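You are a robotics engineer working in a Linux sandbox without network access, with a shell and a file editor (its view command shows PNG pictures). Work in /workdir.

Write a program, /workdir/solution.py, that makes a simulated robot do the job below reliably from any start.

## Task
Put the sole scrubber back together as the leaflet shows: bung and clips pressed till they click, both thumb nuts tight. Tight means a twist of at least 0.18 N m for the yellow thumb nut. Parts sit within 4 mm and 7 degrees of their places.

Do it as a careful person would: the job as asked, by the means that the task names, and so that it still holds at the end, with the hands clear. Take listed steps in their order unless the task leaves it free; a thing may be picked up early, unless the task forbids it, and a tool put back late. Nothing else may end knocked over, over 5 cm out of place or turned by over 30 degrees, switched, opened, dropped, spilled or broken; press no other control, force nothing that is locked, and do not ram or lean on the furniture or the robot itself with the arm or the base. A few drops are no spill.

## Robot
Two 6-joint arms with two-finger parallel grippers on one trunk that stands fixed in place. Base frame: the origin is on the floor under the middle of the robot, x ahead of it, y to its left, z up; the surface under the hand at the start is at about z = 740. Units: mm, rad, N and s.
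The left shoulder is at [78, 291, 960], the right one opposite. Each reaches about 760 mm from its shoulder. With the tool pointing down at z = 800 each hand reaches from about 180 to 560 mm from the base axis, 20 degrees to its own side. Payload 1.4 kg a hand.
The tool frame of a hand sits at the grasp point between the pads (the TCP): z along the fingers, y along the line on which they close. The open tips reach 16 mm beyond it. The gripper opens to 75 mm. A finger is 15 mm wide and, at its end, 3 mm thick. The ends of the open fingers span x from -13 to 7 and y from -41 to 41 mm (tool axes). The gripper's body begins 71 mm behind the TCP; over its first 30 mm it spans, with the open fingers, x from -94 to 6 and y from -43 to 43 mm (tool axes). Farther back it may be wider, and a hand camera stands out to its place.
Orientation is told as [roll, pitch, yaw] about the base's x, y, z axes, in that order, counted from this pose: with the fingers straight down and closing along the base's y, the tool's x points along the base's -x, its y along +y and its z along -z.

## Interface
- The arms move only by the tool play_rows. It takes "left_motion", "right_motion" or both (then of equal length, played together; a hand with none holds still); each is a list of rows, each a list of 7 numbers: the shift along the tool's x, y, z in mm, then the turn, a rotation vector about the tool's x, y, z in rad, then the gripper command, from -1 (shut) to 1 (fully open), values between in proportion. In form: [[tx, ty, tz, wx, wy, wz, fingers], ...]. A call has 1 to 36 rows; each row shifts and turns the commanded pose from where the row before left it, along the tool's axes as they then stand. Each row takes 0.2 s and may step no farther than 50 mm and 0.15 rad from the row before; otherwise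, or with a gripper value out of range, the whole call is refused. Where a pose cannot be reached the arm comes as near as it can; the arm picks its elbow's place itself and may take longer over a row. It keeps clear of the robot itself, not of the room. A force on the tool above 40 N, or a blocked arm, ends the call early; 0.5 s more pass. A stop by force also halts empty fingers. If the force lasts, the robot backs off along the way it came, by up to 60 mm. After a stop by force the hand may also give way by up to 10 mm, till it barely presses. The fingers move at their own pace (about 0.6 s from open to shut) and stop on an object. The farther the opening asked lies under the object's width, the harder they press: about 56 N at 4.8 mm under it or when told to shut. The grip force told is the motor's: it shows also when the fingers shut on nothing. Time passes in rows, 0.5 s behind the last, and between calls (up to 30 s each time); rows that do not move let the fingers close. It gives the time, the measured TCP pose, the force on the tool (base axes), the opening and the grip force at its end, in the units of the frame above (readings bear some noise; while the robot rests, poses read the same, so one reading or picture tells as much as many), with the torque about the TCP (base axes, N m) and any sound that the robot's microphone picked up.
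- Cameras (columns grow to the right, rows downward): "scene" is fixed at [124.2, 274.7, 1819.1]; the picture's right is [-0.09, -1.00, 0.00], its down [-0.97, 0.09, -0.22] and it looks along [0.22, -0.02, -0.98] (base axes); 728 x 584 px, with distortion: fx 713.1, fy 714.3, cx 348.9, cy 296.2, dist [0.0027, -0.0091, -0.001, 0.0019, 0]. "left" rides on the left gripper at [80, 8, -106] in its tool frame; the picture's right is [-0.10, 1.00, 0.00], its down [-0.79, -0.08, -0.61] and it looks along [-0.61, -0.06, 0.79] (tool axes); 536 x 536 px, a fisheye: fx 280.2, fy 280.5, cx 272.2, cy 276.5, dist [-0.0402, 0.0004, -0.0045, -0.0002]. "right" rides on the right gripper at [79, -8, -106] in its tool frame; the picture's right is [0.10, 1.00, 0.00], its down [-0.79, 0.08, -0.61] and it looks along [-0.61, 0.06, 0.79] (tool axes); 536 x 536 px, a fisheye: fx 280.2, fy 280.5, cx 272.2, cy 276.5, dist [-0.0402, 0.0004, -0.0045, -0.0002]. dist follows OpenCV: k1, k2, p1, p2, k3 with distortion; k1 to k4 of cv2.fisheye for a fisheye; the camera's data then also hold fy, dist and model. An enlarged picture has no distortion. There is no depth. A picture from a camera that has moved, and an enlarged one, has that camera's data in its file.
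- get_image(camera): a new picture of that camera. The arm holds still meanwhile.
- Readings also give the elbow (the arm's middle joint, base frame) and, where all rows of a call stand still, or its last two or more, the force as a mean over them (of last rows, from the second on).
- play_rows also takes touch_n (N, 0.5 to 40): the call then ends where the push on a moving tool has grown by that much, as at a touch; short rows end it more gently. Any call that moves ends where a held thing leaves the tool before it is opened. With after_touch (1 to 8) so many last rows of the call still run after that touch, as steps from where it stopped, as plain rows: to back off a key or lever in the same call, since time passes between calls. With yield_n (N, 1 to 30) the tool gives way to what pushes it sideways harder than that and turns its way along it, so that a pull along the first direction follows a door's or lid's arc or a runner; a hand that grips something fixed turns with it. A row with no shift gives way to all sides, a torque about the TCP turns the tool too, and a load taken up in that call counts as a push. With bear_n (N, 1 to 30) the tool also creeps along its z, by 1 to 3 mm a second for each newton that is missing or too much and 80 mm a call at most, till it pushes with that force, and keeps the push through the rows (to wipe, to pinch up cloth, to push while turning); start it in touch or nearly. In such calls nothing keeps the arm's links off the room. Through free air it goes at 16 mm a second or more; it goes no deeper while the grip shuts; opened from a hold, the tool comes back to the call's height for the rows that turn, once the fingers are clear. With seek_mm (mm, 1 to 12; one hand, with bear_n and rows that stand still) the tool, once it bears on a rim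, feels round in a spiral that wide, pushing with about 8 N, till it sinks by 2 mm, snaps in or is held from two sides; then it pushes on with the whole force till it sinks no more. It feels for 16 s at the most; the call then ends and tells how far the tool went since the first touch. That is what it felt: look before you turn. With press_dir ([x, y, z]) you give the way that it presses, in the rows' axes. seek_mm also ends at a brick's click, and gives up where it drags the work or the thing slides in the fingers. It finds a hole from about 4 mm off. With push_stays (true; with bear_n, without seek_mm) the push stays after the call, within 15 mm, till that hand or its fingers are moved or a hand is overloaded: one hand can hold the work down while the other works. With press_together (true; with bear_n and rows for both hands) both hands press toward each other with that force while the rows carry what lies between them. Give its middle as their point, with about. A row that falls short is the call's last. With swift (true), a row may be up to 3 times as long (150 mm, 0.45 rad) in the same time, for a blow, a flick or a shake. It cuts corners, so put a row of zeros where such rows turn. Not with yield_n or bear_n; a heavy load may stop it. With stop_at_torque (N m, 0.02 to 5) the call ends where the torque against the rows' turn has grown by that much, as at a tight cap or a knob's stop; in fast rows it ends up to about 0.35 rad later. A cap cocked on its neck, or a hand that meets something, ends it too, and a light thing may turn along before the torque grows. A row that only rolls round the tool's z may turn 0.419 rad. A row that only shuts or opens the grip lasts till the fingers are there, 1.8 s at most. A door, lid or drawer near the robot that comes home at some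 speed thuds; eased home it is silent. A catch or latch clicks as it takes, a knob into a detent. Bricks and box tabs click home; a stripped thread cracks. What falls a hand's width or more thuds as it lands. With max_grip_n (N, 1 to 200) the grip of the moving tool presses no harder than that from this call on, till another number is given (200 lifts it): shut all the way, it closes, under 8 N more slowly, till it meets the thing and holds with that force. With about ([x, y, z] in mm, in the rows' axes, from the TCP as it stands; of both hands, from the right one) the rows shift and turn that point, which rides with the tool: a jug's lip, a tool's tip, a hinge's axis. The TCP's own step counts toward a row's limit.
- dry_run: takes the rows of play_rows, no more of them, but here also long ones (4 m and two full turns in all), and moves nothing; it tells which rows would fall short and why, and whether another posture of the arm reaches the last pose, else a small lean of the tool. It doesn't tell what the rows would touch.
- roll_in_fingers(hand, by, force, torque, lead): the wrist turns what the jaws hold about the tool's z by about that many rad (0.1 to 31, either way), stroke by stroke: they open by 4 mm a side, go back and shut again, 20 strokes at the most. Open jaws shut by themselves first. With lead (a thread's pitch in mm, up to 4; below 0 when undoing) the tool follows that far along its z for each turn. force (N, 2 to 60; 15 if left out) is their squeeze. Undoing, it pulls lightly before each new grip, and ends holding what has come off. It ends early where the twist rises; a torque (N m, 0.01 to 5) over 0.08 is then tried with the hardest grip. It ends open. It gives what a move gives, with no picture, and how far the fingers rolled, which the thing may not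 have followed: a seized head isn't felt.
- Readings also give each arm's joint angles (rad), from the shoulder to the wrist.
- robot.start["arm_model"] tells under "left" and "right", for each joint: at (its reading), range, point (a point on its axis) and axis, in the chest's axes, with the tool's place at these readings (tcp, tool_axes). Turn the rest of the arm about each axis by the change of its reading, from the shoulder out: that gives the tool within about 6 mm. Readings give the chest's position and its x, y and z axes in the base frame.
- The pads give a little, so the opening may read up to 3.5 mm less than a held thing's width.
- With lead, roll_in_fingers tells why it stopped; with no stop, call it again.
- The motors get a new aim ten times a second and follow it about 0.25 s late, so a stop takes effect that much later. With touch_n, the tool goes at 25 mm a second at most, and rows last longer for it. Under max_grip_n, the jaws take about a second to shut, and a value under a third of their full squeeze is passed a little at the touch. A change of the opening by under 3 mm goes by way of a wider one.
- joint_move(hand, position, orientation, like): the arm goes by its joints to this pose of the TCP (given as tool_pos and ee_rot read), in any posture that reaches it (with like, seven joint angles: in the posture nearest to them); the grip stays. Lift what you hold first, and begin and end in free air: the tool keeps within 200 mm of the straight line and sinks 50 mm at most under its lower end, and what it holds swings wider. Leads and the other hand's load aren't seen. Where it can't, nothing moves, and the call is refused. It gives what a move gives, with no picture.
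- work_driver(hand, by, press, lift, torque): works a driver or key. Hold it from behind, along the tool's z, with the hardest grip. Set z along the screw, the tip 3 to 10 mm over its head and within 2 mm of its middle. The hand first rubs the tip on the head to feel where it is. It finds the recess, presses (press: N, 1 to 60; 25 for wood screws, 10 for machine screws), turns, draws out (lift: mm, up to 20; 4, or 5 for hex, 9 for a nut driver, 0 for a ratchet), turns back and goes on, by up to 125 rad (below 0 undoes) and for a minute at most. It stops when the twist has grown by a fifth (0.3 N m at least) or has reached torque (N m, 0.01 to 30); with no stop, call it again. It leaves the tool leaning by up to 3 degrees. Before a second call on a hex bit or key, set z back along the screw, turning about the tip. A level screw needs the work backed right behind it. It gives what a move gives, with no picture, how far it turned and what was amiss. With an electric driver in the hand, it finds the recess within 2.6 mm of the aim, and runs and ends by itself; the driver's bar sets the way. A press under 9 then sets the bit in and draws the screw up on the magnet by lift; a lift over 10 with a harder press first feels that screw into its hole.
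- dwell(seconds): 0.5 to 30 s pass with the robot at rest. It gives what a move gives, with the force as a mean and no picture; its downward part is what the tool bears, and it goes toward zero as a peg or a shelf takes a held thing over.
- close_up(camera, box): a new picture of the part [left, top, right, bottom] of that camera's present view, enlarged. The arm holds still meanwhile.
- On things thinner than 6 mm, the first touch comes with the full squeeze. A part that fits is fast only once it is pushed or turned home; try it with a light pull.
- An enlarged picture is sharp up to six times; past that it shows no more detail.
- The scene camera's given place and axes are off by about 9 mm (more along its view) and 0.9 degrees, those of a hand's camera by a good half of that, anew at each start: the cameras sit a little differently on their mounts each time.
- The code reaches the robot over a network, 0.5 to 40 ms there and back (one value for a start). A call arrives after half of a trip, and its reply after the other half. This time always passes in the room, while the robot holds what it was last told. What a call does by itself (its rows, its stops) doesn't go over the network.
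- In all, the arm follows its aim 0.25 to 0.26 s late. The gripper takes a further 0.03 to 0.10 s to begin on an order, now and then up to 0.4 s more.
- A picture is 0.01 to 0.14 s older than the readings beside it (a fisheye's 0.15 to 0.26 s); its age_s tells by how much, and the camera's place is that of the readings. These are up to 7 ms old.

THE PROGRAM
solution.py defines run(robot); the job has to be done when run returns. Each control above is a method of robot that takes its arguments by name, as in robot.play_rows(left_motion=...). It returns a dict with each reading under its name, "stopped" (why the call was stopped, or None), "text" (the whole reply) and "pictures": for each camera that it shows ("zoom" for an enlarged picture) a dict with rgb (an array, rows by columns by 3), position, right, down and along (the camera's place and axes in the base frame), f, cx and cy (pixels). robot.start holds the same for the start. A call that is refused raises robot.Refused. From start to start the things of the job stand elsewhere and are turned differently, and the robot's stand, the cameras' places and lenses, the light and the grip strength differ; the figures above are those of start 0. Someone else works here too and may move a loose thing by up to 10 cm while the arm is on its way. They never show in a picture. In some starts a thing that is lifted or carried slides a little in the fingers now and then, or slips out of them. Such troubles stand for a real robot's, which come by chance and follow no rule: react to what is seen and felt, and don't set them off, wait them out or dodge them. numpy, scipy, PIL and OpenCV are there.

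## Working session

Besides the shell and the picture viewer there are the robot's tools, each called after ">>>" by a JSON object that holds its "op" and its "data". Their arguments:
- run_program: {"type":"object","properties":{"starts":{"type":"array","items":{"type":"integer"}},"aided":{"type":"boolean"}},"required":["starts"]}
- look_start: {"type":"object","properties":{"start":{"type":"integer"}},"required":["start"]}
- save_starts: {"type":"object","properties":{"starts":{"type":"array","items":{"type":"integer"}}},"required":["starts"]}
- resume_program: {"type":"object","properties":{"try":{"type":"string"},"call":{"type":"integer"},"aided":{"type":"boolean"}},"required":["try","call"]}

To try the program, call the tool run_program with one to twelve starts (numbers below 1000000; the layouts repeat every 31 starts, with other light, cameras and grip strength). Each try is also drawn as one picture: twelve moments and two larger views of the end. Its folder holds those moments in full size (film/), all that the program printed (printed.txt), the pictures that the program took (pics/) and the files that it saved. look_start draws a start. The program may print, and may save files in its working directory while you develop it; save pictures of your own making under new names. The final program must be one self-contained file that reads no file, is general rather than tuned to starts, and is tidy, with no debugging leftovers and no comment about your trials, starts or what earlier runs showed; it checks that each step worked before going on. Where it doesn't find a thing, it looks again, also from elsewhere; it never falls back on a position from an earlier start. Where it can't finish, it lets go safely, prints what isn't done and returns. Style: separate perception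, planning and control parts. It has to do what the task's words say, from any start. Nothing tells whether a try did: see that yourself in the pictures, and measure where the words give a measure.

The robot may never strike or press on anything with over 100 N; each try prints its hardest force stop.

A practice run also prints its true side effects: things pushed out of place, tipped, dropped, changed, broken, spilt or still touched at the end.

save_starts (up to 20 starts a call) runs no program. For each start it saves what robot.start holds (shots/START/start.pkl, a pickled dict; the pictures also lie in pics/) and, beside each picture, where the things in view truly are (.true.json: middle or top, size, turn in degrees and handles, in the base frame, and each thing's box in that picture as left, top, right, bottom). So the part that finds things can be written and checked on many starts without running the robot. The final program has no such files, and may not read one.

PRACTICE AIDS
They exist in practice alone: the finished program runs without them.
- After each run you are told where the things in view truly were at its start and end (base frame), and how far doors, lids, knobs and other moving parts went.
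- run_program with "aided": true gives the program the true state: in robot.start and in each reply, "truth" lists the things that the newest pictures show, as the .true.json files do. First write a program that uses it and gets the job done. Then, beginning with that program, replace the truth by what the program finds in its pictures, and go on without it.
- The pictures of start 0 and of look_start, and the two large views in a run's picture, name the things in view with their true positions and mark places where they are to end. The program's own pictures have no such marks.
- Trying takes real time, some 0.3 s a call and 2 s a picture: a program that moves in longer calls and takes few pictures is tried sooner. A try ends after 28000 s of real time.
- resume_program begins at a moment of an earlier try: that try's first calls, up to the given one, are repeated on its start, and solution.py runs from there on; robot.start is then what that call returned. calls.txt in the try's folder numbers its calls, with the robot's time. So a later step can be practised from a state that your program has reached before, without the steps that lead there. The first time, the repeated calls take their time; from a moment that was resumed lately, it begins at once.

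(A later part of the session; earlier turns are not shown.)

>>> {"op": "run_program", "data": {"starts": [62,63,64,65,66,67,68,69,70,71,72,73], "aided": true}}

```text
start 62: the program ran to its end; ended at 55 s after 24 calls; force stops 0; side effects: none; picture: runs/014_start62/film.png
truly, at the start (base frame, mm): steel sieve middle [316.0, 321.0, 748.0], turned -108.0 degrees; blue roller brush middle [517.0, 482.0, 776.0], turned 88.0 degrees; green soap bottle middle [519.0, -65.0, 782.0], turned -65.0 degrees; black side brush middle [613.0, 90.0, 767.0], turned -138.0 degrees; black side brush middle [447.0, -60.0, 767.0], turned -178.0 degrees; red drain bung middle [452.0, 480.0, 760.0], turned -102.0 degrees; orange axle clip middle [360.0, 2.0, 753.0], turned 86.0 degrees; yellow thumb nut middle [303.0, 154.0, 748.0], turned 36.0 degrees; orange axle clip middle [600.0, -27.0, 753.0], turned 126.0 degrees; yellow thumb nut middle [350.0, -79.0, 748.0], turned 87.0 degrees
truly, at the end (base frame, mm): steel sieve middle [316.0, 321.0, 748.0], turned -108.0 degrees; blue roller brush middle [517.0, 482.0, 776.0], turned 88.0 degrees; green soap bottle middle [519.0, -65.0, 782.0], turned -65.0 degrees; black side brush middle [613.0, 90.0, 767.0], turned -138.0 degrees; black side brush middle [447.0, -60.0, 767.0], turned -178.0 degrees; red drain bung middle [452.0, 480.0, 760.0], turned -102.0 degrees; yellow thumb nut middle [303.0, 154.0, 748.0], turned 36.0 degrees; orange axle clip middle [600.0, -27.0, 753.0], turned 126.0 degrees; yellow thumb nut middle [350.0, -79.0, 748.0], turned 87.0 degrees; wooden draining board middle [499.0, 470.0, 748.0], turned -102.0 degrees; left cork footbed middle [385.0, 762.0, 747.0],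 turned 0.0 degrees

start 63: the program ran to its end; ended at 56 s after 26 calls; force stops 0; side effects: none; picture: runs/014_start63/film.png
truly, at the start (base frame, mm): steel sieve middle [239.0, 344.0, 748.0], turned -10.0 degrees; blue roller brush middle [424.0, 326.0, 771.0], turned 91.0 degrees; green soap bottle middle [453.0, -247.0, 782.0], turned -76.0 degrees; black side brush middle [511.0, -8.0, 767.0], turned -133.0 degrees; black side brush middle [321.0, -264.0, 767.0], turned -139.0 degrees; red drain bung middle [342.0, 315.0, 760.0], turned -90.0 degrees; orange axle clip middle [238.0, -181.0, 753.0], turned -123.0 degrees; yellow thumb nut middle [226.0, 22.0, 748.0], turned -1.0 degrees; orange axle clip middle [389.0, -170.0, 753.0], turned 25.0 degrees; yellow thumb nut middle [241.0, -123.0, 748.0], turned 60.0 degrees; wooden draining board middle [390.0, 315.0, 748.0], turned -90.0 degrees; leaflet middle [557.0, 281.0, 883.0], turned -88.0 degrees; red instep strap middle [425.0, 605.0, 772.0], turned 0.0 degrees; left cork footbed middle [285.0, 612.0, 747.0], turned 0.0 degrees
truly, at the end (base frame, mm): steel sieve middle [239.0, 344.0, 748.0], turned -10.0 degrees; blue roller brush middle [424.0, 326.0, 771.0], turned 91.0 degrees; green soap bottle middle [453.0, -247.0, 782.0], turned -76.0 degrees; black side brush middle [511.0, -8.0, 767.0], turned -133.0 degrees; black side brush middle [321.0, -264.0, 767.0], turned -139.0 degrees; red drain bung middle [342.0, 315.0, 760.0], turned -90.0 degrees; orange axle clip middle [238.0, -181.0, 753.0], turned -123.0 degrees; yellow thumb nut middle [226.0, 22.0, 748.0], turned -1.0 degrees; orange axle clip middle [389.0, -170.0, 753.0], turned 25.0 degrees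; yellow thumb nut middle [241.0, -123.0, 748.0], turned 60.0 degrees; left cork footbed middle [285.0, 612.0, 747.0], turned 0.0 degrees; red instep strap middle [425.0, 605.0, 772.0], turned 0.0 degrees; right sandal sole middle [330.0, 725.0, 748.0], turned 0.0 degrees; wooden draining board middle [390.0, 315.0, 748.0], turned -90.0 degrees

start 64: the program ran to its end; ended at 46 s after 20 calls; force stops 0; side effects: none; picture: runs/014_start64/film.png
truly, at the start (base frame, mm): steel sieve middle [51.0, 537.0, 748.0], turned 114.0 degrees; blue roller brush middle [213.0, 648.0, 771.0], turned -34.0 degrees; green soap bottle middle [510.0, 141.0, 782.0], turned 170.0 degrees; black side brush middle [337.0, 299.0, 767.0], turned 0.0 degrees; black side brush middle [571.0, 353.0, 767.0], turned -115.0 degrees; red drain bung middle [168.0, 580.0, 760.0], turned -34.0 degrees; orange axle clip middle [364.0, 190.0, 753.0], turned 86.0 degrees; yellow thumb nut middle [650.0, 202.0, 748.0], turned 133.0 degrees; orange axle clip middle [476.0, 184.0, 753.0], turned -3.0 degrees; yellow thumb nut middle [479.0, 271.0, 748.0], turned -116.0 degrees; wooden draining board middle [195.0, 620.0, 748.0], turned -34.0 degrees
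truly, at the end (base frame, mm): steel sieve middle [51.0, 537.0, 748.0], turned 114.0 degrees; blue roller brush middle [213.0, 648.0, 771.0], turned -34.0 degrees; green soap bottle middle [510.0, 141.0, 782.0], turned 170.0 degrees; black side brush middle [337.0, 299.0, 767.0], turned 0.0 degrees; black side brush middle [571.0, 353.0, 767.0], turned -115.0 degrees; red drain bung middle [168.0, 580.0, 760.0], turned -34.0 degrees; orange axle clip middle [364.0, 190.0, 753.0], turned 86.0 degrees; yellow thumb nut middle [650.0, 202.0, 748.0], turned 133.0 degrees; orange axle clip middle [476.0, 184.0, 753.0], turned -3.0 degrees; yellow thumb nut middle [479.0, 271.0, 748.0], turned -116.0 degrees; wooden draining board middle [195.0, 620.0, 748.0], turned -34.0 degrees; leaflet middle [315.0, 757.0, 883.0], turned -45.0 degrees

start 65: the program ran to its end; ended at 58 s after 26 calls; force stops 0; side effects: none; picture: runs/014_start65/film.png
truly, at the start (base frame, mm): steel sieve middle [319.0, 223.0, 748.0], turned 152.0 degrees; blue roller brush middle [513.0, 293.0, 771.0], turned -86.0 degrees; green soap bottle middle [446.0, -238.0, 782.0], turned -15.0 degrees; black side brush middle [660.0, 38.0, 767.0], turned 102.0 degrees; black side brush middle [425.0, -134.0, 767.0], turned -24.0 degrees; red drain bung middle [432.0, 287.0, 760.0], turned -86.0 degrees; orange axle clip middle [348.0, -62.0, 753.0], turned -42.0 degrees; yellow thumb nut middle [381.0, -269.0, 748.0], turned 51.0 degrees; orange axle clip middle [280.0, -58.0, 753.0], turned -151.0 degrees; yellow thumb nut middle [599.0, -332.0, 748.0], turned 34.0 degrees; wooden draining board middle [480.0, 290.0, 748.0], turned -86.0 degrees
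truly, at the end (base frame, mm): steel sieve middle [319.0, 223.0, 748.0], turned 152.0 degrees; blue roller brush middle [513.0, 293.0, 771.0], turned -86.0 degrees; green soap bottle middle [446.0, -238.0, 782.0], turned -15.0 degrees; black side brush middle [660.0, 38.0, 767.0], turned 102.0 degrees; black side brush middle [425.0, -134.0, 767.0], turned -24.0 degrees; red drain bung middle [432.0, 287.0, 760.0], turned -86.0 degrees; orange axle clip middle [348.0, -62.0, 753.0], turned -42.0 degrees; yellow thumb nut middle [381.0, -269.0, 748.0], turned 51.0 degrees; orange axle clip middle [280.0, -58.0, 753.0], turned -151.0 degrees; yellow thumb nut middle [599.0, -332.0, 748.0], turned 34.0 degrees; left cork footbed middle [385.0, 612.0, 747.0], turned 0.0 degrees; red instep strap middle [525.0, 605.0, 772.0], turned 0.0 degrees; right sandal sole middle [430.0, 725.0, 748.0], turned 0.0 degrees

start 66: the program ran to its end; ended at 59 s after 26 calls; force stops 0; side effects: none; picture: runs/014_start66/film.png
truly, at the start (base frame, mm): steel sieve middle [260.0, 345.0, 748.0], turned -34.0 degrees; blue roller brush middle [469.0, 357.0, 771.0], turned -84.0 degrees; green soap bottle middle [334.0, -127.0, 782.0], turned -1.0 degrees; black side brush middle [587.0, -86.0, 767.0], turned 19.0 degrees; black side brush middle [432.0, -134.0, 771.0], turned -16.0 degrees; red drain bung middle [389.0, 349.0, 760.0], turned -84.0 degrees; orange axle clip middle [585.0, 82.0, 753.0], turned 121.0 degrees; yellow thumb nut middle [285.0, -195.0, 748.0], turned -155.0 degrees; orange axle clip middle [396.0, -204.0, 753.0], turned -164.0 degrees; yellow thumb nut middle [286.0, -40.0, 748.0], turned -175.0 degrees; wooden draining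 board middle [436.0, 353.0, 748.0], turned -84.0 degrees
truly, at the end (base frame, mm): steel sieve middle [260.0, 345.0, 748.0], turned -34.0 degrees; blue roller brush middle [469.0, 357.0, 771.0], turned -84.0 degrees; green soap bottle middle [334.0, -127.0, 782.0], turned -1.0 degrees; black side brush middle [587.0, -86.0, 767.0], turned 19.0 degrees; black side brush middle [432.0, -134.0, 771.0], turned -16.0 degrees; red drain bung middle [389.0, 349.0, 760.0], turned -84.0 degrees; orange axle clip middle [585.0, 82.0, 753.0], turned 121.0 degrees; yellow thumb nut middle [285.0, -195.0, 748.0], turned -155.0 degrees; orange axle clip middle [396.0, -204.0, 753.0], turned -164.0 degrees; yellow thumb nut middle [286.0, -40.0, 748.0], turned -175.0 degrees; left cork footbed middle [335.0, 612.0, 747.0], turned 0.0 degrees; red instep strap middle [475.0, 605.0, 772.0], turned 0.0 degrees; right sandal sole middle [380.0, 725.0, 748.0], turned 0.0 degrees; wooden draining board middle [436.0, 353.0, 748.0], turned -84.0 degrees; yellow toe strap middle [246.0, 880.0, 764.0], turned 0.0 degrees

start 67: the program ran to its end; ended at 52 s after 24 calls; force stops 0; side effects: none; picture: runs/014_start67/film.png
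truly, at the start (base frame, mm): steel sieve middle [316.0, 411.0, 748.0], turned -154.0 degrees; blue roller brush middle [524.0, 435.0, 771.0], turned -91.0 degrees; green soap bottle middle [641.0, 82.0, 782.0], turned -118.0 degrees; black side brush middle [464.0, -145.0, 767.0], turned -69.0 degrees; black side brush middle [636.0, -155.0, 767.0], turned 68.0 degrees; red drain bung middle [443.0, 437.0, 760.0], turned -91.0 degrees; orange axle clip middle [389.0, 34.0, 753.0], turned 121.0 degrees; yellow thumb nut middle [297.0, 144.0, 748.0], turned 50.0 degrees; orange axle clip middle [368.0, -134.0, 753.0], turned -39.0 degrees; yellow thumb nut middle [296.0, 63.0, 748.0], turned -27.0 degrees; wooden draining board middle [491.0, 436.0, 748.0], turned -91.0 degrees
truly, at the end (base frame, mm): steel sieve middle [316.0, 411.0, 748.0], turned -154.0 degrees; blue roller brush middle [524.0, 435.0, 771.0], turned -91.0 degrees; green soap bottle middle [641.0, 82.0, 782.0], turned -118.0 degrees; black side brush middle [464.0, -145.0, 767.0], turned -69.0 degrees; black side brush middle [636.0, -155.0, 767.0], turned 68.0 degrees; red drain bung middle [443.0, 437.0, 760.0], turned -91.0 degrees; orange axle clip middle [389.0, 34.0, 753.0], turned 121.0 degrees; yellow thumb nut middle [297.0, 144.0, 748.0], turned 50.0 degrees; orange axle clip middle [368.0, -134.0, 753.0], turned -39.0 degrees; yellow thumb nut middle [296.0, 63.0, 748.0], turned -27.0 degrees; left cork footbed middle [385.0, 762.0, 747.0], turned 0.0 degrees; wooden draining board middle [491.0, 436.0, 748.0], turned -91.0 degrees

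start 68: the program ran to its end; ended at 50 s after 24 calls; force stops 0; side effects: none; picture: runs/014_start68/film.png
truly, at the start (base frame, mm): steel sieve middle [320.0, 543.0, 748.0], turned -69.0 degrees; blue roller brush middle [535.0, 550.0, 771.0], turned -90.0 degrees; green soap bottle middle [298.0, -49.0, 782.0], turned -144.0 degrees; black side brush middle [403.0, 72.0, 767.0], turned 86.0 degrees; black side brush middle [600.0, 160.0, 767.0], turned 55.0 degrees; red drain bung middle [454.0, 550.0, 760.0], turned -90.0 degrees; orange axle clip middle [301.0, 354.0, 753.0], turned -119.0 degrees; yellow thumb nut middle [273.0, 207.0, 748.0], turned -113.0 degrees; orange axle clip middle [363.0, 179.0, 753.0], turned -177.0 degrees; yellow thumb nut middle [580.0, 244.0, 748.0], turned 99.0 degrees; wooden draining board middle [502.0, 550.0, 748.0], turned -90.0 degrees
truly, at the end (base frame, mm): steel sieve middle [320.0, 543.0, 748.0], turned -69.0 degrees; blue roller brush middle [535.0, 550.0, 771.0], turned -90.0 degrees; green soap bottle middle [298.0, -49.0, 782.0], turned -144.0 degrees; black side brush middle [403.0, 72.0, 767.0], turned 86.0 degrees; black side brush middle [600.0, 160.0, 767.0], turned 55.0 degrees; red drain bung middle [454.0, 550.0, 760.0], turned -90.0 degrees; orange axle clip middle [301.0, 354.0, 753.0], turned -119.0 degrees; yellow thumb nut middle [273.0, 207.0, 748.0], turned -113.0 degrees; orange axle clip middle [363.0, 179.0, 753.0], turned -177.0 degrees; yellow thumb nut middle [580.0, 244.0, 748.0], turned 99.0 degrees; wooden draining board middle [502.0, 550.0, 748.0], turned -90.0 degrees

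start 69: the program ran to its end; ended at 48 s after 24 calls; force stops 0; side effects: none; picture: runs/014_start69/film.png
truly, at the start (base frame, mm): steel sieve middle [401.0, 456.0, 748.0], turned 176.0 degrees; blue roller brush middle [583.0, 427.0, 771.0], turned -95.0 degrees; green soap bottle middle [494.0, -142.0, 782.0], turned -122.0 degrees; black side brush middle [657.0, 147.0, 767.0], turned 107.0 degrees; black side brush middle [542.0, -67.0, 767.0], turned 3.0 degrees; red drain bung middle [502.0, 434.0, 760.0], turned -95.0 degrees; orange axle clip middle [334.0, 117.0, 753.0], turned 71.0 degrees; yellow thumb nut middle [467.0, -82.0, 748.0], turned 29.0 degrees; orange axle clip middle [368.0, -28.0, 753.0], turned -93.0 degrees; yellow thumb nut middle [508.0, 19.0, 749.0], turned -16.0 degrees
truly, at the end (base frame, mm): steel sieve middle [401.0, 456.0, 748.0], turned 176.0 degrees; blue roller brush middle [583.0, 427.0, 771.0], turned -95.0 degrees; green soap bottle middle [494.0, -142.0, 782.0], turned -122.0 degrees; black side brush middle [657.0, 147.0, 767.0], turned 107.0 degrees; black side brush middle [542.0, -67.0, 767.0], turned 3.0 degrees; red drain bung middle [502.0, 434.0, 760.0], turned -95.0 degrees; orange axle clip middle [334.0, 117.0, 753.0], turned 71.0 degrees; yellow thumb nut middle [467.0, -82.0, 748.0], turned 29.0 degrees; orange axle clip middle [368.0, -28.0, 753.0], turned -93.0 degrees; yellow thumb nut middle [508.0, 19.0, 749.0], turned -16.0 degrees

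start 70: the program ran to its end; ended at 54 s after 26 calls; force stops 0; side effects: none; picture: runs/014_start70/film.png
truly, at the start (base frame, mm): steel sieve middle [332.0, 300.0, 748.0], turned -52.0 degrees; blue roller brush middle [476.0, 267.0, 771.0], turned 93.0 degrees; green soap bottle middle [596.0, -107.0, 782.0], turned -82.0 degrees; black side brush middle [555.0, -236.0, 767.0], turned 61.0 degrees; black side brush middle [370.0, -233.0, 767.0], turned -131.0 degrees; red drain bung middle [441.0, 265.0, 760.0], turned -90.0 degrees; orange axle clip middle [304.0, -142.0, 753.0], turned 75.0 degrees; yellow thumb nut middle [333.0, 10.0, 748.0], turned 175.0 degrees; orange axle clip middle [350.0, 65.0, 753.0], turned -141.0 degrees; yellow thumb nut middle [427.0, -385.0, 748.0], turned -37.0 degrees; wooden draining board middle [490.0, 265.0, 748.0], turned -90.0 degrees
truly, at the end (base frame, mm): steel sieve middle [332.0, 300.0, 748.0], turned -52.0 degrees; blue roller brush middle [476.0, 267.0, 771.0], turned 93.0 degrees; green soap bottle middle [596.0, -107.0, 782.0], turned -82.0 degrees; black side brush middle [555.0, -236.0, 767.0], turned 61.0 degrees; black side brush middle [370.0, -233.0, 767.0], turned -131.0 degrees; red drain bung middle [441.0, 265.0, 760.0], turned -90.0 degrees; orange axle clip middle [304.0, -142.0, 753.0], turned 75.0 degrees; yellow thumb nut middle [333.0, 10.0, 748.0], turned 175.0 degrees; orange axle clip middle [350.0, 65.0, 753.0], turned -141.0 degrees; yellow thumb nut middle [427.0, -385.0, 748.0], turned -37.0 degrees; left cork footbed middle [385.0, 562.0, 747.0], turned 0.0 degrees; right sandal sole middle [430.0, 675.0, 748.0], turned 0.0 degrees; yellow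 toe strap middle [296.0, 830.0, 764.0], turned 0.0 degrees; red instep strap middle [525.0, 555.0, 772.0], turned 0.0 degrees

start 71: the program ran to its end; ended at 57 s after 26 calls; force stops 0; side effects: none; picture: runs/014_start71/film.png
truly, at the start (base frame, mm): steel sieve middle [278.0, 336.0, 748.0], turned -148.0 degrees; blue roller brush middle [464.0, 363.0, 775.0], turned 75.0 degrees; green soap bottle middle [649.0, -23.0, 782.0], turned 47.0 degrees; black side brush middle [328.0, -232.0, 767.0], turned -1.0 degrees; black side brush middle [516.0, -296.0, 767.0], turned 24.0 degrees; red drain bung middle [391.0, 335.0, 760.0], turned -84.0 degrees; orange axle clip middle [261.0, -5.0, 753.0], turned 130.0 degrees; yellow thumb nut middle [413.0, -273.0, 748.0], turned -50.0 degrees; orange axle clip middle [493.0, 222.0, 753.0], turned 34.0 degrees; yellow thumb nut middle [293.0, -74.0, 748.0], turned 69.0 degrees; wooden draining board middle [439.0, 339.0, 748.0], turned -84.0 degrees; leaflet middle [616.0, 326.0, 883.0], turned -89.0 degrees
truly, at the end (base frame, mm): steel sieve middle [278.0, 336.0, 748.0], turned -148.0 degrees; blue roller brush middle [464.0, 363.0, 775.0], turned 75.0 degrees; green soap bottle middle [649.0, -23.0, 782.0], turned 47.0 degrees; black side brush middle [328.0, -232.0, 767.0], turned -1.0 degrees; black side brush middle [516.0, -296.0, 767.0], turned 24.0 degrees; red drain bung middle [391.0, 335.0, 760.0], turned -84.0 degrees; orange axle clip middle [261.0, -5.0, 753.0], turned 130.0 degrees; yellow thumb nut middle [413.0, -273.0, 748.0], turned -50.0 degrees; orange axle clip middle [493.0, 222.0, 753.0], turned 34.0 degrees; left cork footbed middle [335.0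, 612.0, 747.0], turned 0.0 degrees; red instep strap middle [475.0, 605.0, 772.0], turned 0.0 degrees; right sandal sole middle [380.0, 725.0, 748.0], turned 0.0 degrees; wooden draining board middle [439.0, 339.0, 748.0], turned -84.0 degrees; yellow toe strap middle [246.0, 880.0, 764.0], turned 0.0 degrees

start 72: the program ran to its end; ended at 55 s after 26 calls; force stops 0; side effects: none; picture: runs/014_start72/film.png
truly, at the start (base frame, mm): steel sieve middle [391.0, 392.0, 748.0], turned 105.0 degrees; blue roller brush middle [575.0, 379.0, 771.0], turned -88.0 degrees; green soap bottle middle [386.0, 71.0, 782.0], turned 75.0 degrees; black side brush middle [663.0, -49.0, 767.0], turned 119.0 degrees; black side brush middle [519.0, -219.0, 767.0], turned 165.0 degrees; red drain bung middle [494.0, 375.0, 760.0], turned -88.0 degrees; orange axle clip middle [386.0, -58.0, 753.0], turned -163.0 degrees; yellow thumb nut middle [455.0, -114.0, 748.0], turned -10.0 degrees; orange axle clip middle [417.0, 293.0, 753.0], turned -7.0 degrees; yellow thumb nut middle [415.0, -170.0, 748.0], turned -36.0 degrees; wooden draining board middle [542.0, 377.0, 748.0], turned -88.0 degrees; leaflet middle [709.0, 351.0, 883.0], turned -89.0 degrees
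truly, at the end (base frame, mm): steel sieve middle [391.0, 392.0, 748.0], turned 105.0 degrees; blue roller brush middle [575.0, 379.0, 771.0], turned -88.0 degrees; green soap bottle middle [386.0, 71.0, 782.0], turned 75.0 degrees; black side brush middle [663.0, -49.0, 767.0], turned 119.0 degrees; black side brush middle [519.0, -219.0, 767.0], turned 165.0 degrees; red drain bung middle [494.0, 375.0, 760.0], turned -88.0 degrees; orange axle clip middle [386.0, -58.0, 753.0], turned -163.0 degrees; yellow thumb nut middle [455.0, -114.0, 748.0], turned -10.0 degrees; orange axle clip middle [417.0, 293.0, 753.0], turned -7.0 degrees; yellow thumb nut middle [415.0, -170.0, 748.0], turned -36.0 degrees; left cork footbed middle [435.0, 662.0, 747.0], turned 0.0 degrees

start 73: the program ran to its end; ended at 54 s after 26 calls; force stops 0; side effects: none; picture: runs/014_start73/film.png
truly, at the start (base frame, mm): steel sieve middle [337.0, 250.0, 748.0], turned 90.0 degrees; blue roller brush middle [514.0, 286.0, 771.0], turned -98.0 degrees; green soap bottle middle [382.0, -181.0, 782.0], turned 176.0 degrees; black side brush middle [591.0, -133.0, 767.0], turned 85.0 degrees; black side brush middle [533.0, -248.0, 767.0], turned -126.0 degrees; red drain bung middle [434.0, 297.0, 760.0], turned -98.0 degrees; orange axle clip middle [325.0, 9.0, 753.0], turned -90.0 degrees; yellow thumb nut middle [410.0, -295.0, 748.0], turned -137.0 degrees; orange axle clip middle [594.0, 30.0, 753.0], turned -71.0 degrees; yellow thumb nut middle [312.0, -85.0, 748.0], turned -162.0 degrees; left cork footbed middle [385.0, 562.0, 747.0], turned 0.0 degrees; red instep strap middle [525.0, 555.0, 772.0], turned 0.0 degrees; wooden draining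 board middle [482.0, 290.0, 748.0], turned -98.0 degrees; right sandal sole middle [430.0, 675.0, 748.0], turned 0.0 degrees; leaflet middle [661.0, 307.0, 883.0], turned -89.0 degrees
truly, at the end (base frame, mm): steel sieve middle [337.0, 250.0, 748.0], turned 90.0 degrees; blue roller brush middle [514.0, 286.0, 771.0], turned -98.0 degrees; green soap bottle middle [382.0, -181.0, 782.0], turned 176.0 degrees; black side brush middle [591.0, -133.0, 767.0], turned 85.0 degrees; black side brush middle [533.0, -248.0, 767.0], turned -126.0 degrees; red drain bung middle [434.0, 297.0, 760.0], turned -98.0 degrees; orange axle clip middle [325.0, 9.0, 753.0], turned -90.0 degrees; yellow thumb nut middle [410.0, -295.0, 748.0], turned -137.0 degrees; orange axle clip middle [594.0, 30.0, 753.0], turned -71.0 degrees; yellow thumb nut middle [312.0, -85.0, 748.0], turned -162.0 degrees; left cork footbed middle [385.0, 562.0, 747.0], turned 0.0 degrees; right sandal sole middle [430.0, 675.0, 748.0], turned 0.0 degrees; red instep strap middle [525.0, 555.0, 772.0], turned 0.0 degrees; yellow toe strap middle [296.0, 830.0, 764.0], turned 0.0 degrees
```

```bash
cd /workdir && wc -l src/*.py && ls exp runs | head -120
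```

```text
   177 src/a_geom.py
    63 src/b_arm.py
    96 src/c_solids.py
   355 src/e_track.py
   211 src/f_models.py
   133 src/g_calib.py
   267 src/h_find.py
   342 src/p_plan.py
   205 src/r_control.py
   154 src/s_survey.py
   185 src/t_handle.py
   125 src/z_main.py
  2313 total
exp:
common.py
e1.py
e2.py
e3.py
harness.py
m1.py
m2.py
m3.py
m4.py
m5.py
m6.py

runs:
002_start1
004_start7
005_start10
006_start10
006_start21
006_start4
006_start8
007_start4
008_start10
008_start8
009_start13
009_start17
009_start29
010_start29
011_start29
012_start13
012_start18
012_start29
013_start16
013_start2
013_start39
013_start49
013_start52
013_start60
014_start62
014_start63
014_start64
014_start65
014_start66
014_start67
014_start68
014_start69
014_start70
014_start71
014_start72
014_start73
```

```bash
cd /workdir && cat src/a_geom.py src/b_arm.py src/c_solids.py
```

```text
import contextlib
import dataclasses
import functools
import itertools
import math
import re
from dataclasses import dataclass

import cv2
import numpy as np
from scipy import ndimage
from scipy.linalg import block_diag
from scipy.spatial import ConvexHull
from scipy.spatial.transform import Rotation

# =============================================================================
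# Geometry
# =============================================================================

UP = np.array([0.0, 0.0, 1.0])
TOOL_DOWN = np.diag([-1.0, 1.0, -1.0])
HANDS = ("left", "right")


def vec(*values):
    return np.array(values, float)


def unit(v):
    return v / np.linalg.norm(v, axis=-1, keepdims=True)


def wrap(angle, period=2 * math.pi):
    return (angle + period / 2) % period - period / 2


def turn(rotvec):
    return cv2.Rodrigues(np.asarray(rotvec, float))[0]


def turn_z(angle):
    c, s = math.cos(angle), math.sin(angle)
    return np.array([[c, -s, 0.0], [s, c, 0.0], [0.0, 0.0, 1.0]])


def rotvec_of(R):
    return Rotation.from_matrix(R).as_rotvec()


class Pose:
    """A rigid placement: `a @ b` chains two, `pose(points)` maps points."""

    def __init__(self, R=None, p=None):
        self.R = np.eye(3) if R is None else np.asarray(R, float)
        self.p = np.zeros(3) if p is None else np.asarray(p, float)

    def __matmul__(self, other):
        return Pose(self.R @ other.R, self.R @ other.p + self.p)

    def __call__(self, points):
        return np.asarray(points, float) @ self.R.T + self.p

    def inv(self):
        return Pose(self.R.T, -self.R.T @ self.p)

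    def shifted(self, step):
        return Pose(self.R, self.p + step)

    def turned(self, rotvec, about=None):
        """Turned in the outer frame about a point (its own origin by default)."""
        about = self.p if about is None else about
        R = turn(rotvec)
        return Pose(R @ self.R, about + R @ (self.p - about))

    def toward(self, other, share):
        R = self.R @ turn(share * rotvec_of(self.R.T @ other.R))
        return Pose(R, self.p + share * (other.p - self.p))

    def gap(self, other):
        """Distance and angle to another pose."""
        return np.linalg.norm(other.p - self.p), np.linalg.norm(rotvec_of(self.R.T @ other.R))

    @property
    def yaw(self):
        return math.atan2(self.R[1, 0], self.R[0, 0])

    @property
    def lean(self):
        return math.acos(np.clip(self.R[2, 2], -1, 1))

    @property
    def twist(self):
        return np.concatenate([rotvec_of(self.R), self.p])

    def nudged(self, twist):
        return self @ Pose(turn(twist[:3]), twist[3:])


def upright(x, y, z, yaw=0.0):
    return Pose(turn_z(yaw), (x, y, z))


def tool_pose(position, yaw, tilt=0.0):
    """A tool that points down; a tilt above zero lowers its camera and points the fingers along the yaw."""
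    return Pose(turn_z(yaw) @ turn((0, -tilt, 0)) @ TOOL_DOWN, position)


def grid(*ticks):
    return np.stack(np.meshgrid(*ticks, indexing="ij"), -1).reshape(-1, len(ticks)).astype(float)


def both_ways(reach, step):
    return np.arange(-round(reach / step), round(reach / step) + 1) * step


class View:
    """A picture with its lens; `pose` takes camera axes (right, down, along) to the world."""

    def __init__(self, picture):
        self.rgb = np.ascontiguousarray(picture["rgb"], np.uint8)
        self.size = self.rgb.shape[1], self.rgb.shape[0]
        self.focal = vec(picture["f"], picture.get("fy", picture["f"]))
        self.centre = vec(picture["cx"], picture["cy"])
        self.dist = np.asarray(picture.get("dist", np.zeros(5)), float)
        self.fisheye = picture.get("model") == "fisheye"
        u, _, vt = np.linalg.svd(np.array([picture["right"], picture["down"], picture["along"]], float).T)
        self.pose = Pose(u @ vt, picture["position"])

    def pixels_of(self, local):
        """Pixels of points in camera axes."""
        x, y, z = np.moveaxis(np.asarray(local, float), -1, 0)
        if self.fisheye:
            r = np.hypot(x, y) + 1e-9
            angle = np.minimum(np.arctan2(r, z), 1.5)
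            a2 = angle * angle
            k = self.dist
            scale = angle * (1 + a2 * (k[0] + a2 * (k[1] + a2 * (k[2] + a2 * k[3])))) / r
            flat = np.stack([x * scale, y * scale], -1)
        else:
            z = np.maximum(z, 1e-3)
            x, y = np.clip(x / z, -3, 3), np.clip(y / z, -3, 3)
            r2 = np.minimum(x * x + y * y, 1.0)
            k1, k2, p1, p2, k3 = self.dist
            radial = 1 + r2 * (k1 + r2 * (k2 + r2 * k3))
            flat = np.stack([x * radial + 2 * p1 * x * y + p2 * (r2 + 2 * x * x),
                             y * radial + p1 * (r2 + 2 * y * y) + 2 * p2 * x * y], -1)
        return flat * self.focal + self.centre

    def rays_of(self, pixels):
        """Unit rays of pixels, in camera axes."""
        flat = (np.asarray(pixels, float) - self.centre) / self.focal
        if self.fisheye:
            r = np.linalg.norm(flat, axis=-1, keepdims=True) + 1e-9
            angle, k = r.copy(), self.dist
            for _ in range(8):
                a2 = np.minimum(angle * angle, 2.2)
                angle = r / (1 + a2 * (k[0] + a2 * (k[1] + a2 * (k[2] + a2 * k[3]))))
            return np.concatenate([flat / r * np.sin(angle), np.cos(angle)], -1)
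        ray = np.concatenate([flat, np.ones_like(flat[..., :1])], -1)
        if self.dist.any():
            for _ in range(4):
                ray[..., :2] += flat - (self.pixels_of(ray) - self.centre) / self.focal
        return unit(ray)

    def project(self, points):
        return self.pixels_of(self.pose.inv()(points))

    def on_level(self, pixels, z):
        """World points where the rays of pixels meet the level z."""
        rays = self.rays_of(pixels) @ self.pose.R.T
        return self.pose.p + rays * ((z - self.pose.p[2]) / np.minimum(rays[..., 2:], -1e-3))

    def inside(self, pixels, margin=2.0):
        ok = np.all((pixels >= margin) & (pixels <= np.subtract(self.size, 1 + margin)), axis=-1)
        if self.fisheye:
            ok &= np.linalg.norm((pixels - self.centre) / self.focal, axis=-1) < 0.98
        return ok


class Kinematics:
    """Closed-form kinematics of one arm, built from the robot's own arm model."""

    JOINTS = [0, 1, 3, 4, 5, 6]

    def __init__(self, start, hand):
        model = start["arm_model"][hand]
        chest = Pose(np.array(start["chest axes"], float).T, start["chest position"])
        self.at = np.array(model["at"])[self.JOINTS]
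        self.limits = np.array(model["range"])[self.JOINTS]
        self.points = chest(np.array(model["point"])[self.JOINTS])
        self.axes = unit(np.array(model["axis"])[self.JOINTS] @ chest.R.T)
        u, _, vt = np.linalg.svd(chest.R @ np.array(model["tool_axes"]).T)
        self.tool = Pose(u @ vt, chest(model["tcp"]))
        self.foot = self.points[0]
        self.roll_sense = np.sign(self.axes[5] @ self.tool.R[:, 2])
        self.normal = self.axes[1]
        self.radial = np.cross(self.normal, UP)
        self.cross = self.points[4] + self.axes[4] * ((self.points[5] - self.points[4]) @ self.axes[4])
        self.shoulder, elbow, wrist, cross = (self._flat(p - self.foot) for p in (*self.points[1:4], self.cross))
        self.upper, self.fore, self.palm = elbow - self.shoulder, wrist - elbow, cross - wrist

    def _flat(self, v):
        return v @ UP + 1j * (v @ self.radial)

    def tool_at(self, q):
        R, p = np.eye(3), np.zeros(3)
        for point, axis, angle in zip(self.points, self.axes, q - self.at):
            step = turn(axis * angle)
            R, p = R @ step, p + R @ (point - step @ point)
        return Pose(R, p) @ self.tool

    def solve(self, R, p):
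        """Joint angles for stacks of tool poses, and how many mm of reach are left at each."""
        change = R @ self.tool.R.T
        cross = p + change @ (self.cross - self.tool.p) - self.foot
        swing = wrap(np.arctan2(cross[:, 1], cross[:, 0]) - math.atan2(self.radial[1], self.radial[0]))
        change = Rotation.from_rotvec(-swing[:, None] * UP).as_matrix() @ change
        yaw_axis, roll_axis = self.axes[4], self.axes[5]
        roll_now = change @ roll_axis
        side = np.cross(yaw_axis, roll_axis) @ self.normal
        lean = math.atan2(roll_axis @ self.normal, abs(side))
        yaw = (np.arcsin(np.clip(roll_now @ self.normal, -1, 1)) - lean) * np.sign(side)
        yawed = Rotation.from_rotvec(yaw[:, None] * yaw_axis).as_matrix()
        pitch = np.angle(self._flat(roll_now) / self._flat(yawed @ roll_axis))
        pitched = Rotation.from_rotvec(pitch[:, None] * self.normal).as_matrix()
        roll = Rotation.from_matrix(np.swapaxes(pitched @ yawed, 1, 2) @ change).as_rotvec() @ roll_axis
        wrist = cross[:, 2] + 1j * np.hypot(cross[:, 0], cross[:, 1]) - self.palm * np.exp(1j * pitch) - self.shoulder
        a, b, span = abs(self.upper), abs(self.fore), np.abs(wrist)
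        bend = np.arccos(np.clip((span ** 2 - a * a - b * b) / (2 * a * b), -1, 1))
        lift = wrap(np.angle(wrist) - np.angle(a + b * np.exp(1j * bend)) - np.angle(self.upper))
        elbow = bend - np.angle(self.fore / self.upper)
        q = self.at + np.stack([swing * self.axes[0, 2], lift, elbow, pitch - lift - elbow, yaw, roll], -1)
        return wrap(q), a + b - span

    def room(self, q):
        """How far the nearest joint is from its stop, counting a degree as 3 mm."""
        return np.degrees(np.minimum(q - self.limits[:, 0], self.limits[:, 1] - q).min(axis=-1)) * 3

    def joints_of(self, pose):
        return self.solve(pose.R[None], pose.p[None])[0][0]


class Solid:
    """A convex body whose outline is ragged by `fuzz` mm.

    `top` and `side` tell how strongly its faces show the colour looked for (nan: unknown).
    """

    def __init__(self, corners, top=math.nan, side=math.nan, fuzz=0.0):
        self.corners = np.asarray(corners, float)
        self.top, self.side, self.fuzz = top, side, fuzz
        hull = ConvexHull(self.corners)
        self.planes = hull.equations[np.unique(hull.equations.round(4), axis=0, return_index=True)[1]]
        self.middle = (self.corners.min(0) + self.corners.max(0)) / 2
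        self.radius = np.linalg.norm(self.corners - self.middle, axis=1).max()
        face, slot = np.nonzero(hull.neighbors > np.arange(len(hull.neighbors))[:, None])
        sides = np.stack([hull.equations[face, :3], hull.equations[hull.neighbors[face, slot], :3]], 1)
        ends = np.stack([hull.simplices[face, (slot + 1) % 3], hull.simplices[face, (slot + 2) % 3]], 1)
        bent = np.sum(sides[:, 0] * sides[:, 1], axis=1) < 0.9999
        self.ends, self.sides = self.corners[ends[bent]], sides[bent]
        self.triangles = self.corners[hull.simplices]

    def placed(self, pose):
        return Solid(pose(self.corners), self.top, self.side, self.fuzz)

    def skin(self, spacing):
        """Points all over the surface, corners first."""
        count = math.ceil(4 * self.radius / spacing)
        shares = grid(range(count + 1), range(count + 1)) / count
        shares = np.column_stack([shares, 1 - shares.sum(axis=1)])
        points = np.vstack([self.corners, (shares[shares[:, 2] > -1e-9] @ self.triangles).reshape(-1, 3)])
        return points[np.unique(np.round(points / spacing), axis=0, return_index=True)[1]]

    def depth(self, points):
        """Roughly the distance of points from the body, below zero inside it."""
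        return (points @ self.planes[:, :3].T + self.planes[:, 3]).max(axis=-1)

    def hit(self, eye, rays, swell=0.0):
        """How far each ray goes before it enters the body (inf if never), and whether through the top."""
        reach, on_top = np.full(len(rays), np.inf), np.zeros(len(rays), bool)
        to_middle = self.middle - eye
        near = np.nonzero(to_middle @ to_middle - (rays @ to_middle) ** 2 < (self.radius + 2 * swell) ** 2)[0]
        slope = rays[near] @ self.planes[:, :3].T + 1e-12
        at = -(self.planes[:, :3] @ eye + self.planes[:, 3] - swell) / slope
        entries = np.where(slope < 0, at, -np.inf)
        first = entries.max(axis=1)
        struck = (first > 0) & (first <= np.where(slope > 0, at, np.inf).min(axis=1))
        reach[near[struck]] = first[struck]
        on_top[near] = self.planes[entries.argmax(axis=1), 2] > 0.6
        return reach, on_top

    def outline(self, eye, spacing):
        """Points, directions and lengths of the pieces of crease and silhouette that face the eye."""
        facing = np.einsum("ekj,ej->ek", self.sides, eye - self.ends[:, 0]) > 0
        crease = np.sum(self.sides[:, 0] * self.sides[:, 1], axis=1) < 0.85
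        ends = self.ends[(facing[:, 0] != facing[:, 1]) | (crease & facing[:, 0])]
        span = ends[:, 1] - ends[:, 0]
        length = np.linalg.norm(span, axis=1)
        counts = np.maximum(np.round(length / spacing).astype(int), 1)
        edge = np.repeat(np.arange(len(ends)), counts)
        share = (np.arange(len(edge)) - np.repeat(np.cumsum(counts) - counts, counts) + 0.5) / counts[edge]
        return ends[edge, 0] + share[:, None] * span[edge], unit(span[edge]), (length / counts)[edge]


def block(x, y, z, *shades):
    return Solid([(a, b, c) for a in x for b in y for c in z], *shades)


def rounded(x, y, z, radius, *shades):
    insets = radius * np.vstack([1 - np.eye(3), 0.29 + 0.71 * np.eye(3)])
    return Solid(np.vstack([block(*np.add((x, y, z), np.outer(inset, (1, -1)))).corners for inset in insets]), *shades)


def ring_points(radius, z, centre=(0.0, 0.0), count=24):
    angles = np.arange(count) * 2 * math.pi / count
    radius = radius * 2 / (1 + math.cos(math.pi / count))
    return np.stack([centre[0] + radius * np.cos(angles), centre[1] + radius * np.sin(angles), np.full(count, z)], 1)


def drum(radius, z, *shades, centre=(0.0, 0.0), top_radius=None):
    return Solid(np.vstack([ring_points(radius, z[0], centre), ring_points(top_radius or radius, z[1], centre)]), *shades)


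def shaft(radius, x, *shades):
    return Solid(np.vstack([ring_points(radius, x[0]), ring_points(radius, x[1])])[:, ::-1], *shades)


def cast(solids, eye, rays, swell=0.0):
    """Distance to the first solid along each ray, and that face's shade (0 where there is none)."""
    reach, shade = np.full(len(rays), np.inf), np.zeros(len(rays))
    for solid in solids:
        at, on_top = solid.hit(eye, rays, swell)
        nearer = at < reach
        reach[nearer] = at[nearer]
        shade[nearer] = np.where(on_top[nearer], solid.top, solid.side)
    return reach, shade
```

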